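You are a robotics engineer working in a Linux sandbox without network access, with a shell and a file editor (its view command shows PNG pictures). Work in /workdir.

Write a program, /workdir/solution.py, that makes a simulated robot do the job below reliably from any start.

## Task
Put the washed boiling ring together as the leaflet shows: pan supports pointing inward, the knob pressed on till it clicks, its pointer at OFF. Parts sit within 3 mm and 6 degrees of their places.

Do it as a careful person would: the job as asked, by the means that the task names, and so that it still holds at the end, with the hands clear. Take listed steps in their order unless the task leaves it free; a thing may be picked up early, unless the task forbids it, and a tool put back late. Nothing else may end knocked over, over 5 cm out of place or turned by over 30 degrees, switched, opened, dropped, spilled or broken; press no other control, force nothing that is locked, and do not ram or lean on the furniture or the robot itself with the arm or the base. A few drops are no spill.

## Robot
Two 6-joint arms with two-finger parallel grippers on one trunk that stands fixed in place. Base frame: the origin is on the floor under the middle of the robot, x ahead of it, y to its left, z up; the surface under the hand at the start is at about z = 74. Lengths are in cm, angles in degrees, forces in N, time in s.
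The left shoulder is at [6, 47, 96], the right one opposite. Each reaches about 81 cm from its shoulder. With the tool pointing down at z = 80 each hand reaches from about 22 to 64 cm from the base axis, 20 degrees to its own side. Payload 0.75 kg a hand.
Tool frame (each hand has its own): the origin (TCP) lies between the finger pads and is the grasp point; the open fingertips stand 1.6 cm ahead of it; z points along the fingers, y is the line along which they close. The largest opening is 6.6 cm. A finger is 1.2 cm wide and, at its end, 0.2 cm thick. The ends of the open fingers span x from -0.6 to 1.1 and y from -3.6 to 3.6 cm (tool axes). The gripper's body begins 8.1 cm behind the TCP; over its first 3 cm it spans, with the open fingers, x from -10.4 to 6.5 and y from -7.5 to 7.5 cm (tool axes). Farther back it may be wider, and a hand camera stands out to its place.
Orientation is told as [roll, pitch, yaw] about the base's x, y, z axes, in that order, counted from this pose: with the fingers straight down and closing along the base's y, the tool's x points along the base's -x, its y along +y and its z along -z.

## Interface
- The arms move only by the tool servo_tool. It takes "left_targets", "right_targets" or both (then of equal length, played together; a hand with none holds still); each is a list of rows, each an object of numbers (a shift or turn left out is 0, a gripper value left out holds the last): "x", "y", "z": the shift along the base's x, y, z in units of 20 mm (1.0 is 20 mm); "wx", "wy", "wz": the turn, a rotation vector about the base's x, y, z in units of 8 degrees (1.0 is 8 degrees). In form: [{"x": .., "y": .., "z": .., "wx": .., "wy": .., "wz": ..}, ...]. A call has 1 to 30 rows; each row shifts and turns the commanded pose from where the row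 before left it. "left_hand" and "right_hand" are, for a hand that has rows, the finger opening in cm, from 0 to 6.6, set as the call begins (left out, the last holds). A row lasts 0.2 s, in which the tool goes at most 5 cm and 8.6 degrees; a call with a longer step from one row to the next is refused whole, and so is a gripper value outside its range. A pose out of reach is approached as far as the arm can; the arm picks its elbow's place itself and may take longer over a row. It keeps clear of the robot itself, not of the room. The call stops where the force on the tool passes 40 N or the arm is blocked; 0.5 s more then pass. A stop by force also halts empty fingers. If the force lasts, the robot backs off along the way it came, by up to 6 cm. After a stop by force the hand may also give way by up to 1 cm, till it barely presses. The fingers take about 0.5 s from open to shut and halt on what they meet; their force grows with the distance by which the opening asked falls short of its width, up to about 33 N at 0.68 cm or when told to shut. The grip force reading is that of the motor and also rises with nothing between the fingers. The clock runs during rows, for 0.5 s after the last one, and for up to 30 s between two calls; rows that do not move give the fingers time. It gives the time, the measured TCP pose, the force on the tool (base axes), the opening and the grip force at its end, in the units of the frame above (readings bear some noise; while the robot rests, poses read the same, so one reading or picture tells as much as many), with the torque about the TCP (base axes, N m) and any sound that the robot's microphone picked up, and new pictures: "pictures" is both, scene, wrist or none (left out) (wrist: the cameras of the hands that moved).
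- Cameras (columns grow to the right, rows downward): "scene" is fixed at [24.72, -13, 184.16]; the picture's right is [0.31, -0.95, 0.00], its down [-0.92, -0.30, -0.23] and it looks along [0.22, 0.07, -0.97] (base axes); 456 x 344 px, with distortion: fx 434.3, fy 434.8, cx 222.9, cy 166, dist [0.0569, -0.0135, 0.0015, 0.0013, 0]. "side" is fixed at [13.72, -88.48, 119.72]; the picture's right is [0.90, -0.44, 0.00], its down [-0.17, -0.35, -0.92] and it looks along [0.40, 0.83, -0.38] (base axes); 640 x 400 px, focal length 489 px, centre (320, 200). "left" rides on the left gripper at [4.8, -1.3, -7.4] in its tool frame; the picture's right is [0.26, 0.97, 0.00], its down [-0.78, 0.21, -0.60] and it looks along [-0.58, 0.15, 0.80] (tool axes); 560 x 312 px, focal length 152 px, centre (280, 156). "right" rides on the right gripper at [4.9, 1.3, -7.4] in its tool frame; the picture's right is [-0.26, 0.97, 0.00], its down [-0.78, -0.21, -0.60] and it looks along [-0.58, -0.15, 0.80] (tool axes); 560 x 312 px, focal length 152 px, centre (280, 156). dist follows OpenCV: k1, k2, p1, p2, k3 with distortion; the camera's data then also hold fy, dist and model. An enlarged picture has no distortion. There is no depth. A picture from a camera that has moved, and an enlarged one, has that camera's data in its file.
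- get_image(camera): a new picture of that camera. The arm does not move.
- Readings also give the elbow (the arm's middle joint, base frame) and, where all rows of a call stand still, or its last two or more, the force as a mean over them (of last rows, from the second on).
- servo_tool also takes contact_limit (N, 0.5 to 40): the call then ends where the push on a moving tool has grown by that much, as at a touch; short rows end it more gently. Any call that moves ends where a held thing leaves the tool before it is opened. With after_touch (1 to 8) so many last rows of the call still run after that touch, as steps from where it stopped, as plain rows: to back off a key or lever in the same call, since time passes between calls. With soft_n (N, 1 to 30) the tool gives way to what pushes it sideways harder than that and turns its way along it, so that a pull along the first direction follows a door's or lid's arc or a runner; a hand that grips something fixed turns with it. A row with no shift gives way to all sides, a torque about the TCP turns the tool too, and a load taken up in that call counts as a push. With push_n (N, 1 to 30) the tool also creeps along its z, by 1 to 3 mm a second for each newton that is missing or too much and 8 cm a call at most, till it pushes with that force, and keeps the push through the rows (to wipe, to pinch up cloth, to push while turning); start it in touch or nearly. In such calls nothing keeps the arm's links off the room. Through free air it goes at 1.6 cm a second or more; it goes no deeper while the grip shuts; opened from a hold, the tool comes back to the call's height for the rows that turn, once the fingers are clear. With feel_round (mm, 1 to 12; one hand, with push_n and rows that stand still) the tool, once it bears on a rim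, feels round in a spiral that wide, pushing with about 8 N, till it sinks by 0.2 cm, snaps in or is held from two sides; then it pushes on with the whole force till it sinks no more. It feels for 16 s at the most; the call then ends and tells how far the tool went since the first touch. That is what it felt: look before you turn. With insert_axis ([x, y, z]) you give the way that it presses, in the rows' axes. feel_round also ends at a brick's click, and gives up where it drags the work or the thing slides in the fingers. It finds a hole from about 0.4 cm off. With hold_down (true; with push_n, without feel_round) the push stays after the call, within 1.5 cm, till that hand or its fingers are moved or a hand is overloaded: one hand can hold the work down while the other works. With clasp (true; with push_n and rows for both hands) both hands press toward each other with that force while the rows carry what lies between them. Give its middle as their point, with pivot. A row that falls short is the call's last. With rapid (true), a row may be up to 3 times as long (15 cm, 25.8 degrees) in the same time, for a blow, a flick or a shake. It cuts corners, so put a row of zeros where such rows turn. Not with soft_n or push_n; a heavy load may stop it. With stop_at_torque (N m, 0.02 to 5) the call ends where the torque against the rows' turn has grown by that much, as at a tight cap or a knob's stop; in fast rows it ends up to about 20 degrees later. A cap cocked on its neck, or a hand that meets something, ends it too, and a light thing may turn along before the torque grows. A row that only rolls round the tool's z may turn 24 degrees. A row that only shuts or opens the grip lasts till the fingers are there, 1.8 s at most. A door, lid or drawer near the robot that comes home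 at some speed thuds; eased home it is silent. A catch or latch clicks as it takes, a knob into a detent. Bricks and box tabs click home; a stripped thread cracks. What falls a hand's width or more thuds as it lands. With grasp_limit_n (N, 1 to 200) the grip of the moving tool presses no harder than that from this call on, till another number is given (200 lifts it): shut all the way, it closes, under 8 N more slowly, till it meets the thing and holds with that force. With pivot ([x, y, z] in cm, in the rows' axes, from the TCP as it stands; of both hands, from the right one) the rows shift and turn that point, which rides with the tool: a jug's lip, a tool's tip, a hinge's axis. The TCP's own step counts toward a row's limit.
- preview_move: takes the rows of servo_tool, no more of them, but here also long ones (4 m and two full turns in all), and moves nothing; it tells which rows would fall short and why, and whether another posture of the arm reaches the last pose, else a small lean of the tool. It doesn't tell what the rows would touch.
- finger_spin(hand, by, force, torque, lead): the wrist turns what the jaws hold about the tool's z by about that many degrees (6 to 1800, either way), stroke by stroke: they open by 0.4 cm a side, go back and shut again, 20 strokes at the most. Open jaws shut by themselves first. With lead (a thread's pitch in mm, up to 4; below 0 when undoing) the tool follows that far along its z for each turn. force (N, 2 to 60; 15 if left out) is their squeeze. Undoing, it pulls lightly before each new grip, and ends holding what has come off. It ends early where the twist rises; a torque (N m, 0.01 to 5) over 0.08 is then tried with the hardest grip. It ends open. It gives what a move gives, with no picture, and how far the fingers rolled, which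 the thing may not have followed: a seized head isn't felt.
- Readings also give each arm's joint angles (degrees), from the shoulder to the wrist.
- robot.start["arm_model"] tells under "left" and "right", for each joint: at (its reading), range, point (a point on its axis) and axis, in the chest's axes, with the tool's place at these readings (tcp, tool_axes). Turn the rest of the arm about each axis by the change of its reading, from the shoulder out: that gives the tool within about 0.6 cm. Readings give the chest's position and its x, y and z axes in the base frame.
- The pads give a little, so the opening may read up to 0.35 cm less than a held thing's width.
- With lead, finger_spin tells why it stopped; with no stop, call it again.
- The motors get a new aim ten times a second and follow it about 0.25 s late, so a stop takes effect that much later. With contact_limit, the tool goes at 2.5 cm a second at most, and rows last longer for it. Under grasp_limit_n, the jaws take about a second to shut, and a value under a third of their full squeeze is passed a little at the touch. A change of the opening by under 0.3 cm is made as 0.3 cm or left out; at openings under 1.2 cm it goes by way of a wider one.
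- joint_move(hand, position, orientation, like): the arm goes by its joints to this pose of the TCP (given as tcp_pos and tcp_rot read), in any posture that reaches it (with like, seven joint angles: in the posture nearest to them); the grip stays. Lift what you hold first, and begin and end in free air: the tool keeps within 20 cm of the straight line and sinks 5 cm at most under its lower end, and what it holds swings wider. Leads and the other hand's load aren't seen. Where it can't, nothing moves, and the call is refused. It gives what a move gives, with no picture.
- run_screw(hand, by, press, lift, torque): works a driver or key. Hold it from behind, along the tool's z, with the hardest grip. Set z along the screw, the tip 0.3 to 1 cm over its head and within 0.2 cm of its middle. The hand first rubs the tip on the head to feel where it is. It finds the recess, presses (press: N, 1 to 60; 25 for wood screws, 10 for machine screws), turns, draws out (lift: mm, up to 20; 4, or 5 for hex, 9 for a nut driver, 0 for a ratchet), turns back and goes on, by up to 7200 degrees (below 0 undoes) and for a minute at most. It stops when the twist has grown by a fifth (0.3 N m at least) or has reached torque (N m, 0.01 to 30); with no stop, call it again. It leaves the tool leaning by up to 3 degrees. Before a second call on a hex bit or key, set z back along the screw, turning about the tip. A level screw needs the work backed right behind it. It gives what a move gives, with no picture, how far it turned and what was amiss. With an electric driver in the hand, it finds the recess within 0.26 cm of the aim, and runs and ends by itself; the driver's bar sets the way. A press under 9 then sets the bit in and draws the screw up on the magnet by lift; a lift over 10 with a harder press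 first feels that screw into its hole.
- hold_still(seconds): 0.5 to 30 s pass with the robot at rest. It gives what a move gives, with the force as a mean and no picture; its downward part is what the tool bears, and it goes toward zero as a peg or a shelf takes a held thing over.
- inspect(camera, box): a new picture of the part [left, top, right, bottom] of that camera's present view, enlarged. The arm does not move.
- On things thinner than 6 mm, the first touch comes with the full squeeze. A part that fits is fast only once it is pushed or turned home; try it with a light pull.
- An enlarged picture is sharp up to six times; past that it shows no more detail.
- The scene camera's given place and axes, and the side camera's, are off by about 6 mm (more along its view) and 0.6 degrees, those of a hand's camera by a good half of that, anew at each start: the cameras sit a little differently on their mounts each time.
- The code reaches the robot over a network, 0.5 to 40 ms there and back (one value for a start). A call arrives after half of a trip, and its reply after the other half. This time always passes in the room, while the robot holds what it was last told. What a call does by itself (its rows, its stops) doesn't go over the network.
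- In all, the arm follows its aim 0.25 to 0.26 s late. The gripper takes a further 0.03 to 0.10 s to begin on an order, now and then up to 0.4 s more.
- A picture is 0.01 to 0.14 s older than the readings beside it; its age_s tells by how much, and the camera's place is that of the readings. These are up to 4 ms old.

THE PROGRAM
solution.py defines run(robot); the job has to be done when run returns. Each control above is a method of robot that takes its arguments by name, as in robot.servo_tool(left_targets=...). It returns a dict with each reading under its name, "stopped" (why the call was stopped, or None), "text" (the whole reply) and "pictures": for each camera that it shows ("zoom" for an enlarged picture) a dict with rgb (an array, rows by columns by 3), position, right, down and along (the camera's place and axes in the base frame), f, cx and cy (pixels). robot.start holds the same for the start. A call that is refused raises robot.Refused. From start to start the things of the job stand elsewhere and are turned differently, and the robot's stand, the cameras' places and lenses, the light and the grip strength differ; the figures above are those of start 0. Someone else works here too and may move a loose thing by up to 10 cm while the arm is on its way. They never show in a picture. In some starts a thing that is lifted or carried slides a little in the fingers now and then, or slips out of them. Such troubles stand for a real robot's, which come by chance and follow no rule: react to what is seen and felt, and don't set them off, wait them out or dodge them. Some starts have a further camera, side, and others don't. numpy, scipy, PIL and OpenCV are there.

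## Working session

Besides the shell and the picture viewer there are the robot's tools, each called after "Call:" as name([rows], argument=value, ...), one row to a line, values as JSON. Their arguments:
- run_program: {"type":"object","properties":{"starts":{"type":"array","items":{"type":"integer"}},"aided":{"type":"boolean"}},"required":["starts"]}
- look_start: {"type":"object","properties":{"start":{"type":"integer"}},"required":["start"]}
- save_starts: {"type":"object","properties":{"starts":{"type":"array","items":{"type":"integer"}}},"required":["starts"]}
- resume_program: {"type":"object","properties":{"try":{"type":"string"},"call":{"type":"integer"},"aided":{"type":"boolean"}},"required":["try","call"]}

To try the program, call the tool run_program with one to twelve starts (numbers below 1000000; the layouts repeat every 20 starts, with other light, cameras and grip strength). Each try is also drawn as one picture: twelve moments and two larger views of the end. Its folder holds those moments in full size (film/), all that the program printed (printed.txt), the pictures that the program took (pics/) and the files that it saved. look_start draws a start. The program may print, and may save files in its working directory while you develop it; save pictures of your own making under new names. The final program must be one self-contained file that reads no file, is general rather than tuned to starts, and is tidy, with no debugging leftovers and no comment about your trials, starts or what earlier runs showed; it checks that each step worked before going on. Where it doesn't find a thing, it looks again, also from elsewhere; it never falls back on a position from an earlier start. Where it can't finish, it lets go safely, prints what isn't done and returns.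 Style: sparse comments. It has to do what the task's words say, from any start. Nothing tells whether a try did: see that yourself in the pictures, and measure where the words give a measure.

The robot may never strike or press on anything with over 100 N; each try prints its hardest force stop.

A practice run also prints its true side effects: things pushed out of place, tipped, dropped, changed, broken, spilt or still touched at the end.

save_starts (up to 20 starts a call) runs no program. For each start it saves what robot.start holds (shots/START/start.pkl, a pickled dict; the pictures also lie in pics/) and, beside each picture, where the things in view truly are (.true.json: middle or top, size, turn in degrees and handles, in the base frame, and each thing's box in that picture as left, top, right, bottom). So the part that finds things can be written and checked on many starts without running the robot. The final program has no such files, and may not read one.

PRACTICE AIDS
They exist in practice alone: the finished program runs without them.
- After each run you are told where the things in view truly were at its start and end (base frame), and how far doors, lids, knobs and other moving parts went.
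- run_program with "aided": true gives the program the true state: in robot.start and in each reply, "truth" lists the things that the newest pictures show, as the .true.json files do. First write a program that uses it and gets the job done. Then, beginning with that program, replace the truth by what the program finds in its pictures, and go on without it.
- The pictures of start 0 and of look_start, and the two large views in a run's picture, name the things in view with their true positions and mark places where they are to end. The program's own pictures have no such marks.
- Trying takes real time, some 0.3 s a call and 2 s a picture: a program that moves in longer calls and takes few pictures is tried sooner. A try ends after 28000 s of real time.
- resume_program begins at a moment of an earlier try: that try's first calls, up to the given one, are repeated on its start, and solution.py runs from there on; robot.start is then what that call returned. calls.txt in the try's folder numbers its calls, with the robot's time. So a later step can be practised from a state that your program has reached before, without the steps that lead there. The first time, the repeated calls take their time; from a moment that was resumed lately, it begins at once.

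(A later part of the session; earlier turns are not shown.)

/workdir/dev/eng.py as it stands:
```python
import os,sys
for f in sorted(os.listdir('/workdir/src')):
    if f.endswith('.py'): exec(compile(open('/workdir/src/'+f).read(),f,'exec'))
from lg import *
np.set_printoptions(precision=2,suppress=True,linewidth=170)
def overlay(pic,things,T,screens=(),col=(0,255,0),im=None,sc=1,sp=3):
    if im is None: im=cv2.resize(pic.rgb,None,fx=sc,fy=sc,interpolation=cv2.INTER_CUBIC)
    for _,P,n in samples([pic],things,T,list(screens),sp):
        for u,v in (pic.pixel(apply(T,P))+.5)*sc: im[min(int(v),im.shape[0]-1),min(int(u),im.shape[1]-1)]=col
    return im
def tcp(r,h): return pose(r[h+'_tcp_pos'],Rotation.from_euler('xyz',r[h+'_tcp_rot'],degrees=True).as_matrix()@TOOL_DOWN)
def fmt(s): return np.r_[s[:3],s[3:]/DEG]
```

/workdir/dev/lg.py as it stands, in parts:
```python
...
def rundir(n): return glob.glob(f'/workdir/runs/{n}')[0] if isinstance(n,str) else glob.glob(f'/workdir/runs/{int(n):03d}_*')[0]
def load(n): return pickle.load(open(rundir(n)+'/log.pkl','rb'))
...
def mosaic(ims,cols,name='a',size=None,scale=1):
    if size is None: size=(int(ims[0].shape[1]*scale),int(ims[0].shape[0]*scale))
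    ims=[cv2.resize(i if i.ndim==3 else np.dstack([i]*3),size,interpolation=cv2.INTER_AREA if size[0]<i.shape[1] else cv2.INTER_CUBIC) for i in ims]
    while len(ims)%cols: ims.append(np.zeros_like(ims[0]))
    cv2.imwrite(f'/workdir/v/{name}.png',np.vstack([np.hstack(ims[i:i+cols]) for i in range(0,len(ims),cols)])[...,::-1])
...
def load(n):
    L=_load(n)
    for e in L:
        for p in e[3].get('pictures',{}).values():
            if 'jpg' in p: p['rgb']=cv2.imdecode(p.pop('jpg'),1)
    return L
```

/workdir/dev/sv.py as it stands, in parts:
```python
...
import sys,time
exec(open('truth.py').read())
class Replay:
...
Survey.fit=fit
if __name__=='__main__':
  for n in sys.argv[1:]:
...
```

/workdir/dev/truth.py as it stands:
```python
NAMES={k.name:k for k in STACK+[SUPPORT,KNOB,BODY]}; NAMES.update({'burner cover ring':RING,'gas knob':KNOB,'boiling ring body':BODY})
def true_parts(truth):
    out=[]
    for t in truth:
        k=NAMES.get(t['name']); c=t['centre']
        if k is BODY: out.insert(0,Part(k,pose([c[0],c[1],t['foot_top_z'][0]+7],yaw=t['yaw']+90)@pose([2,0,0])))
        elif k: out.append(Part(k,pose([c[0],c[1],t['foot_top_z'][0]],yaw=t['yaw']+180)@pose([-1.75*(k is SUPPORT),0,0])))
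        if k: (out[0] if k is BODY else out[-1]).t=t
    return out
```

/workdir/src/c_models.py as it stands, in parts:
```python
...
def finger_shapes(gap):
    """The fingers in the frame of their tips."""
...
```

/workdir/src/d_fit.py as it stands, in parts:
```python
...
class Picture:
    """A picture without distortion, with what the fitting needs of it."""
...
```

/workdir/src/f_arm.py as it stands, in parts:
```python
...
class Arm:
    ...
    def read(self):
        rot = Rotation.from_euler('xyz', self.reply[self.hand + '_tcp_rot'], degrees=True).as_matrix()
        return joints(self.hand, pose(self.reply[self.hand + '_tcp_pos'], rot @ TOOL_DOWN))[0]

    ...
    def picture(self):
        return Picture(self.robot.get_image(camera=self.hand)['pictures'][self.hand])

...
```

View /workdir/v/a.png

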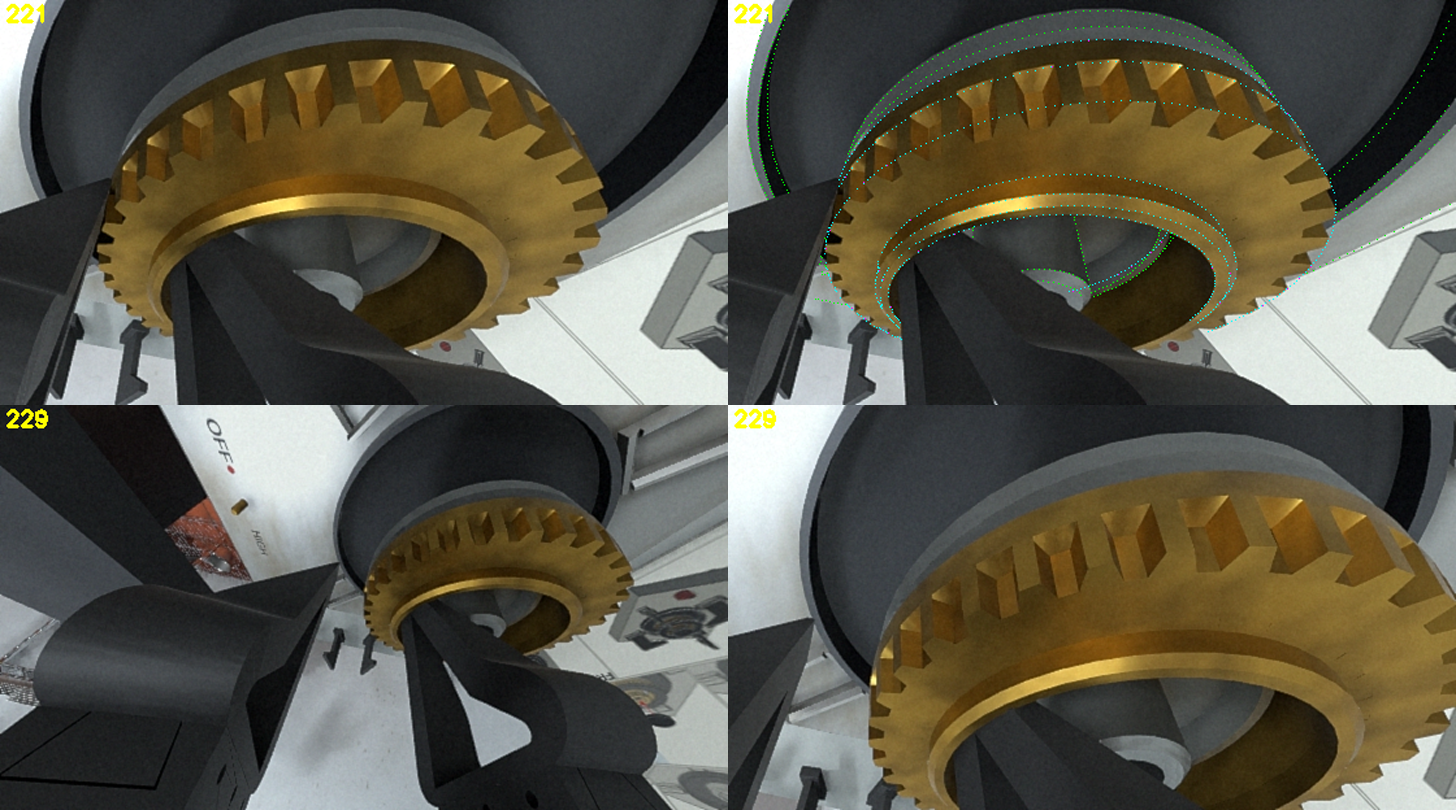

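```bash
cd /workdir; for s in 2 3; do echo == $s; grep -v '   body' runs/023_start$s/dbg.txt | grep -B3 'CHECK' | grep -v '^--' | sed 's/ q=[0-9./]*//; s/ d\[[^]]*\]//' | cut -c1-170 | head -28; done; grep -h CHECK runs/023*/dbg.txt | grep -i 'support\|knob' | sed 's/ q=[0-9./]*//' | cut -c9-190
```

```text
== 2
   dip #74 short -0.04 F [-4 3 2]
   pressed #75 [-0.01 -0.01 0.32] F [-2 2 7]
   load #78 m=0.68 n=358 gap 0.07 [-0.04 -0.02 0.01] tilt 0.3 yaw 69.9  TRUE c[0.00 0.00 0.90] err[-0.04 -0.02 0.01] tilt 0
   CHECK drip dish OK #86 m=0.82 n=296 [-0.04 -0.04 0.00] tilt 0.1 yaw 70.0  TRUE c[0.00 0.00 0.90] err[-0.04 -0.05 0.00] tilt 0
   dip #124 short 0.65 F [-1 -0 4]
   load #127 m=0.83 n=522 gap 2.48 [0.14 -0.08 1.84] tilt 0.3 yaw -39.8  TRUE c[0.21 -0.08 4.30] err[-0.07 0.02 0.04] tilt 1
   load #131 m=0.82 n=527 gap 2.48 [-0.00 -0.05 0.42] tilt 0.3 yaw -39.8  TRUE c[0.10 0.01 2.90] err[-0.09 -0.06 0.02] tilt 0
   CHECK burner head OK #139 m=0.84 n=624 [0.01 -0.04 0.43] tilt 0.1 yaw -40.0  TRUE c[0.10 0.01 2.90] err[-0.10 -0.05 0.03] tilt 0
   settle False #181 [-0.03 0.06 0.51]
   dip #182 short 0.10 F [-2 -2 -1]
   load #185 m=0.82 n=407 gap 1.75 [-0.06 -0.08 3.24] tilt 1.1 yaw -159.9  TRUE c[-0.09 -0.10 4.30] err[0.05 0.03 0.04] tilt 1
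   CHECK large flame crown OK #193 m=0.90 n=490 [0.08 -0.10 2.81] tilt 0.2 yaw -160.0  TRUE c[0.11 -0.09 3.90] err[-0.03 -0.01 0.01] tilt 0
   settle False #235 [0.09 0.15 0.57]
   dip #236 short 0.34 F [-5 -5 -0]
   load #239 m=0.94 n=249 gap 1.50 [-0.06 0.06 4.91] tilt 0.4 yaw -150.0  TRUE c[-0.00 0.10 5.30] err[-0.06 -0.04 0.04] tilt 1
   CHECK cover ring OK #247 m=0.97 n=259 [-0.01 -0.05 4.50] tilt 0.2 yaw -150.0  TRUE c[0.00 0.00 4.90] err[-0.01 -0.06 0.03] tilt 0
   load #283 m=0.69 n=269 gap 4.41 [0.06 0.00 5.02] tilt 1.0 yaw -40.1  TRUE c[0.10 0.01 6.70] err[-0.02 -0.02 0.02] tilt 1
   SAID #284 ['the left tool went since the first touch: [-0.23, 0.04, -0.09]'] F [8 -10 8]
   load #288 m=0.66 n=287 gap 4.41 [-0.11 0.01 2.84] tilt 0.2 yaw -41.8  TRUE c[-0.20 0.09 4.50] err[0.10 -0.09 0.04] tilt 0
   CHECK small flame crown OK #296 m=0.67 n=281 [-0.02 -0.11 2.84] tilt 0.6 yaw -40.0  TRUE c[-0.10 0.10 4.50] err[0.09 -0.23 0.04] tilt 0
   dip #334 short 0.41 F [-5 4 0]
   pressed #335 [0.12 -0.02 0.20] F [-1 3 4]
   load #338 m=0.91 n=238 gap 4.83 [0.12 -0.11 5.54] tilt 0.3 yaw -40.2  TRUE c[-0.11 0.20 6.40] err[0.23 -0.31 -0.01] tilt 1
   CHECK burner cap OK #346 m=0.97 n=215 [0.04 -0.08 5.66] tilt 0.3 yaw -40.0  TRUE c[-0.11 0.20 6.40] err[0.15 -0.28 0.11] tilt 0
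   dip #382 short 0.14 F [-7 -8 -3]
   pressed #383 [0.04 -0.01 0.21] F [6 9 -0]
   load #386 m=0.76 n=179 gap 0.77 [-8.26 -8.30 -0.06] tilt 0.1 yaw 44.6  TRUE c[-7.04 -6.97 4.20] err[0.03 -0.10 -0.11] tilt 0 yaw 44
   CHECK pan support OK #394 m=0.63 n=222 [-8.23 -8.29 -0.01] tilt 0.3 yaw 44.7  TRUE c[-6.94 -6.97 4.10] err[-0.06 -0.08 0.04] tilt 0 yaw 44
== 3
   dip #90 short 0.50 F [-3 3 0]
   pressed #91 [0.13 -0.04 0.42] F [0 -1 3]
   load #94 m=0.61 n=236 gap 0.15 [0.02 -0.05 0.20] tilt 0.4 yaw 19.7  TRUE c[-0.00 -0.07 1.10] err[0.02 0.02 0.00] tilt 1
   CHECK drip dish OK #102 m=0.86 n=242 [0.02 -0.08 0.01] tilt 0.1 yaw 20.0  TRUE c[-0.00 -0.07 0.90] err[0.02 -0.01 0.01] tilt 0
   dip #136 short 0.55 F [-4 5 5]
   load #139 m=0.80 n=515 gap 2.48 [0.00 -0.15 1.80] tilt 0.4 yaw -50.2  TRUE c[0.10 -0.17 4.30] err[-0.08 0.02 -0.00] tilt 0
   load #143 m=0.79 n=539 gap 2.48 [-0.01 -0.04 0.43] tilt 0.2 yaw -50.1  TRUE c[0.10 -0.07 2.90] err[-0.10 0.03 0.03] tilt 0
   CHECK burner head OK #151 m=0.82 n=639 [-0.02 -0.02 0.43] tilt 0.5 yaw -50.0  TRUE c[0.10 -0.07 2.90] err[-0.11 0.04 0.03] tilt 0
   load #185 m=0.77 n=501 gap 1.72 [0.11 0.04 4.38] tilt 0.2 yaw -160.0  TRUE c[0.20 0.02 5.50] err[-0.09 0.02 -0.02] tilt 0
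   dip #189 short -0.11 F [-11 -12 2]
   load #192 m=0.77 n=499 gap 1.70 [0.04 -0.08 3.07] tilt 0.8 yaw -159.9  TRUE c[0.10 -0.07 4.20] err[-0.04 -0.01 -0.03] tilt 1
   CHECK large flame crown OK #200 m=0.86 n=448 [-0.02 -0.13 2.81] tilt 0.7 yaw -160.0  TRUE c[-0.00 -0.07 3.90] err[-0.01 -0.05 0.01] tilt 0
   load #235 m=0.91 n=254 gap 1.67 [0.14 -0.01 5.38] tilt 0.2 yaw -160.2  TRUE c[0.10 0.03 5.70] err[0.04 -0.04 0.11] tilt 0
   dip #237 short 0.22 F [-5 -6 2]
   load #240 m=0.94 n=246 gap 1.67 [-0.00 -0.01 4.82] tilt 0.4 yaw -160.1  TRUE c[0.00 0.03 5.20] err[-0.00 -0.04 0.05] tilt 0
   CHECK cover ring OK #248 m=0.97 n=237 [-0.01 -0.06 4.51] tilt 0.5 yaw -160.0  TRUE c[-0.00 -0.07 4.90] err[-0.01 0.01 0.04] tilt 0
   dip #282 short -0.01 F [1 -2 2]
   pressed #283 [0.08 -0.02 0.25] F [2 -3 5]
   load #286 m=0.64 n=329 gap 4.40 [0.02 -0.07 2.85] tilt 0.1 yaw -49.8  TRUE c[-0.00 -0.07 4.50] err[0.02 -0.00 0.05] tilt 1
   CHECK small flame crown OK #294 m=0.69 n=295 [0.05 -0.12 2.82] tilt 0.3 yaw -50.0  TRUE c[-0.00 -0.07 4.50] err[0.05 -0.04 0.02] tilt 0
   load #332 m=0.79 n=226 gap 4.88 [0.22 -0.12 6.03] tilt 0.4 yaw -50.0  TRUE c[0.10 -0.07 6.90] err[0.12 -0.05 -0.02] tilt 1
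   SAID #333 ['the left tool went since the first touch: [-0.26, 0.31, -0.1]'] F [10 -9 10]
   load #337 m=0.75 n=231 gap 4.88 [-0.02 0.01 5.53] tilt 1.0 yaw -50.2  TRUE c[-0.29 0.24 6.40] err[0.25 -0.23 -0.02] tilt 1
   CHECK burner cap OK #345 m=0.78 n=199 [0.02 -0.19 5.66] tilt 0.3 yaw -50.0  TRUE c[-0.10 -0.07 6.40] err[0.12 -0.13 0.11] tilt 0
   dip #388 short 0.50 F [-5 -7 0]
   pressed #389 [0.08 -0.03 0.21] F [9 11 -3]
   load #392 m=0.80 n=163 gap 0.77 [-8.22 -8.28 -0.08] tilt 0.4 yaw 45.3  TRUE c[-7.05 -7.03 4.20] err[0.06 -0.04 -0.12] tilt 1 yaw 45
   CHECK pan support OK #400 m=0.79 n=214 [-8.20 -8.27 -0.04] tilt 0.5 yaw 45.4  TRUE c[-7.04 -6.93 4.10] err[0.05 -0.13 0.02] tilt 0 yaw 45
 pan support OK #396 m=0.74 n=176 d[-0.0 0.0 0.0 -0.2 -0.0 0.3] [-8.35 -8.31 0.01] tilt 0.2 yaw 45.3  TRUE c[-7.02 -7.11 4.10] err[-0.10 0.06 0.06] tilt 0 yaw 45
 pan support OK #447 m=0.75 n=196 d[0.1 0.0 -0.0 -0.1 -0.8 0.3] [-8.23 8.30 -0.05] tilt 0.8 yaw -44.7  TRUE c[-7.08 7.09 4.10] err[0.05 0.02 0.03] tilt 0 yaw -44
 pan support OK #496 m=0.62 n=207 d[-0.1 -0.0 -0.0 0.8 0.8 -0.1] [8.38 -8.35 -0.04] tilt 1.1 yaw 134.9  TRUE c[7.18 -6.96 4.10] err[-0.03 -0.07 -0.02] tilt 0 yaw 135
 pan support OK #541 m=0.77 n=281 d[-0.0 0.1 -0.1 1.1 0.1 0.1] [8.39 8.31 -0.07] tilt 1.1 yaw -134.9  TRUE c[6.93 7.15 4.10] err[0.17 -0.02 -0.02] tilt 0 yaw -135
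 knob OK #589 m=0.76 n=400 d[0.0 0.0 -0.1 -0.1 -0.4 -0.0] [-15.81 0.02 0.02] tilt 0.4 yaw 90.0  TRUE c[-15.70 -0.16 1.10] err[-0.10 0.18 0.02] tilt 0 yaw 90
 pan support OK #394 m=0.63 n=222 d[0.1 -0.0 -0.0 -0.2 -0.1 -0.3] [-8.23 -8.29 -0.01] tilt 0.3 yaw 44.7  TRUE c[-6.94 -6.97 4.10] err[-0.06 -0.08 0.04] tilt 0 yaw 44
 pan support OK #443 m=0.91 n=358 d[0.1 -0.0 0.2 0.3 1.1 1.7] [-8.27 8.25 0.20] tilt 1.1 yaw -43.3  TRUE c[-6.98 7.15 4.10] err[0.03 -0.17 0.22] tilt 0 yaw -44
 pan support BAD #493 m=0.94 n=250 d[-0.0 -0.3 -0.2 -1.6 -0.4 0.0] [8.58 -8.11 -0.19] tilt 1.6 yaw 135.0  TRUE c[7.08 -7.03 4.10] err[0.20 0.06 -0.13] tilt 0 yaw 135
 pan support BAD #550 m=0.97 n=254 d[0.1 -0.3 -0.2 -1.5 -0.4 -0.6] [8.47 -8.09 -0.17] tilt 1.6 yaw 134.4  TRUE c[6.98 -6.94 4.10] err[0.21 -0.00 -0.11] tilt 0 yaw 134
 pan support OK #641 m=0.84 n=402 d[0.1 -0.1 -0.0 -1.7 -1.3 0.2] [8.19 8.28 -0.05] tilt 2.1 yaw -134.8  TRUE c[6.95 6.98 4.10] err[0.16 0.04 0.04] tilt 0 yaw -135
 pan support OK #694 m=0.97 n=246 d[0.0 -0.2 -0.2 -1.3 -0.4 -1.2] [8.47 -8.17 -0.15] tilt 1.4 yaw 133.8  TRUE c[7.08 -7.03 4.10] err[0.13 0.04 -0.09] tilt 0 yaw 133
 knob OK #751 m=0.81 n=389 d[-0.0 0.0 -0.0 -0.2 0.2 -0.7] [-15.81 -0.02 0.07] tilt 0.3 yaw 89.3  TRUE c[-15.72 0.08 1.10] err[-0.09 -0.10 0.07] tilt 0 yaw 90
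 pan support OK #400 m=0.79 n=214 d[0.1 -0.0 -0.0 0.2 -0.5 0.4] [-8.20 -8.27 -0.04] tilt 0.5 yaw 45.4  TRUE c[-7.04 -6.93 4.10] err[0.05 -0.13 0.02] tilt 0 yaw 45
 pan support OK #449 m=0.92 n=239 d[-0.1 -0.1 -0.0 -0.5 -0.1 -1.1] [8.43 -8.29 -0.04] tilt 0.5 yaw 133.9  TRUE c[7.06 -7.02 4.10] err[0.14 -0.04 0.01] tilt 0 yaw 133
 pan support OK #500 m=0.91 n=337 d[0.1 -0.0 0.1 0.2 0.1 0.8] [-8.27 8.27 0.13] tilt 0.3 yaw -44.2  TRUE c[-7.05 7.18 4.10] err[0.03 -0.15 0.18] tilt 0 yaw -44
 pan support OK #586 m=0.81 n=245 d[0.1 -0.2 0.0 -3.0 -0.5 0.4] [8.13 8.43 0.03] tilt 3.1 yaw -134.6  TRUE c[7.05 6.99 4.10] err[0.04 0.06 0.09] tilt 0 yaw -135
 knob OK #636 m=0.94 n=314 d[0.1 -0.0 0.2 0.2 -1.8 0.1] [-15.76 0.08 0.33] tilt 1.8 yaw 90.1  TRUE c[-15.71 0.08 1.10] err[-0.05 -0.04 0.33] tilt 0 yaw 90
 pan support OK #444 m=0.55 n=230 d[-0.1 -0.1 0.0 -0.3 0.0 0.0] [-8.33 -8.40 0.02] tilt 0.3 yaw 45.0  TRUE c[-7.06 -7.08 4.10] err[-0.05 -0.07 0.07] tilt 0 yaw 45
 pan support OK #496 m=0.84 n=369 d[-0.0 0.1 -0.2 -0.3 0.1 -0.2] [-8.31 8.39 -0.17] tilt 0.3 yaw -45.2  TRUE c[-6.95 7.13 4.10] err[-0.11 0.02 -0.12] tilt 0 yaw -46
 pan support OK #580 m=0.75 n=263 d[0.2 0.0 -0.1 2.9 -0.6 1.1] [8.20 -8.22 -0.08] tilt 2.9 yaw 136.1  TRUE c[6.95 -7.09 4.10] err[0.16 0.21 -0.01] tilt 0 yaw 135
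 pan support OK #662 m=0.86 n=406 d[0.1 -0.0 -0.2 -0.3 -0.7 -0.6] [8.24 8.28 -0.23] tilt 0.8 yaw -135.6  TRUE c[7.06 7.02 4.10] err[-0.01 0.06 -0.16] tilt 0 yaw -136
 knob OK #716 m=0.79 n=382 d[0.0 -0.0 -0.1 -0.2 -0.1 -0.4] [-15.79 0.02 0.02] tilt 0.2 yaw 89.6  TRUE c[-15.71 0.12 1.10] err[-0.08 -0.11 0.02] tilt 0 yaw 90
 pan support OK #386 m=0.61 n=201 d[-0.1 -0.0 -0.0 -0.1 -0.5 0.2] [-8.34 -8.39 -0.00] tilt 0.5 yaw 45.2  TRUE c[-6.98 -7.19 4.10] err[-0.16 0.02 0.06] tilt 0 yaw 45
 pan support OK #438 m=0.82 n=242 d[0.1 -0.2 -0.1 -0.8 -0.2 1.8] [8.38 -8.16 -0.14] tilt 0.8 yaw 136.8  TRUE c[7.02 -7.04 4.10] err[0.05 0.03 -0.09] tilt 0 yaw 136
 pan support OK #513 m=0.89 n=192 d[-0.1 -0.0 -0.0 0.0 0.3 0.6] [-8.40 8.33 -0.00] tilt 0.3 yaw -44.4  TRUE c[-7.12 7.01 4.10] err[-0.01 0.08 0.04] tilt 0 yaw -44
 pan support OK #600 m=0.94 n=238 d[0.0 0.2 -0.0 1.2 0.3 0.5] [8.40 8.17 -0.03] tilt 1.3 yaw -134.4  TRUE c[6.98 6.96 4.10] err[0.12 0.01 0.01] tilt 0 yaw -133
 knob OK #664 m=0.79 n=375 d[0.0 -0.0 -0.1 0.4 -0.1 2.2] [-15.78 0.02 0.02] tilt 0.5 yaw 92.2  TRUE c[-15.70 0.10 1.10] err[-0.07 -0.08 0.02] tilt 0 yaw 91
```

```bash
cd /workdir/dev; cat > vw.py <<'EOF'
from eng import *
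import sys
exec(open('truth.py').read())
def notes(n): return [N for N in pickle.load(open(rundir(n)+'/notes.pkl','rb')) if N['call']>=0]
def shp(l,gap): return [(finger_shapes(gap) if a=='fingers' else NAMES[a].shapes,b) for a,b in l]
def npics(L,N): 
    c=N['call']; out=[]
    while L[c][0] in('inspect','get_image'): out.insert(0,Picture(list(L[c][3]['pictures'].values())[0])); c-=1
    return out
def draw(L,NS,call,which=-1,raw=False):
    ns=[N for N in NS if N['call']==call and N.get('used',True)]; p=npics(L,dict(call=call))[which]; im=p.rgb.copy()
    if raw: im=(255*(im/255.)**.6).astype(np.uint8)
    for N,col in zip(ns,[(0,255,0),(255,0,255),(0,255,255)]):
        if not raw: overlay(p,shp(N['things'],N['gap']),N['pose'],shp(N['screens'],N['gap']),col,im)
    cv2.putText(im,str(call),(4,16),0,.55,(255,255,0),2); return im
if __name__=='__main__':
    ims=[]
    for a in sys.argv[1:]:
        if 'start' in a: L=load(a); NS=notes(a)
        else: ims.append(draw(L,NS,int(a.strip('wr')),0 if 'w' in a else -1,'r' in a))
    mosaic(ims,2 if len(ims)<7 else 3,scale=1.3 if len(ims)<7 else .9)
EOF
grep -A14 'TAKE burner cap' ../runs/023_start2/dbg.txt | grep -v '   body' | sed 's/ q=[0-9./]*//' | cut -c1-190; python vw.py 023_start2 338r 338 346r 346 023_start3 332r 332
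```

```text
TAKE burner cap left lean -28 w 5.0 cost 0.7 at [67.44 35.60 73.99] tilt 0.0 yaw 0.0 #296 t=453
   part #301 m=0.96 n=89 d[-0.1 -0.3 -0.0 -0.1 0.0 -0.0] [13.92 34.62 -7.03] tilt 0.1 yaw 3.3  TRUE c[13.90 34.88 -6.20] err[0.02 -0.26 0.02] tilt 0
   part #305 m=0.85 n=225 d[0.1 0.0 -0.0 0.5 -0.4 -0.0] [14.00 34.64 -7.07] tilt 0.6 yaw 3.3  TRUE c[13.90 34.88 -6.20] err[0.10 -0.24 -0.02] tilt 0
   load #313 m=0.93 n=259 d[-0.0 0.0 0.1 0.0 -0.5 0.0] gap 4.87 [13.51 34.88 -5.27] tilt 0.7 yaw 3.3  TRUE c[13.38 35.15 -4.40] err[0.13 -0.28 -0.02] tilt 1
 SEAT [0.00 0.00 5.55] tilt 0.0 yaw -40.0 #313
   load #318 m=0.86 n=166 d[-0.0 0.0 -0.0 0.2 -0.6 -0.0] gap 4.83 [-0.53 -0.34 10.24] tilt 1.6 yaw -38.6  TRUE c[-0.80 0.06 11.00] err[0.26 -0.43 0.09] tilt 1
   load #322 m=0.91 n=191 d[0.0 0.0 -0.0 0.2 -0.1 -0.0] gap 4.83 [0.32 0.02 7.51] tilt 0.8 yaw -39.4  TRUE c[0.09 0.31 8.30] err[0.22 -0.29 0.06] tilt 0
   load #326 m=0.89 n=212 d[0.0 0.0 -0.0 0.1 -0.1 -0.0] gap 4.83 [0.08 -0.23 6.62] tilt 0.0 yaw -40.2  TRUE c[-0.20 0.09 7.50] err[0.28 -0.32 -0.03] tilt 1
   dip #334 short 0.41 F [-5 4 0]
   pressed #335 [0.12 -0.02 0.20] F [-1 3 4]
   load #338 m=0.91 n=238 d[-0.0 -0.0 0.0 -0.1 0.1 -0.0] gap 4.83 [0.12 -0.11 5.54] tilt 0.3 yaw -40.2  TRUE c[-0.11 0.20 6.40] err[0.23 -0.31 -0.01] tilt 1
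```

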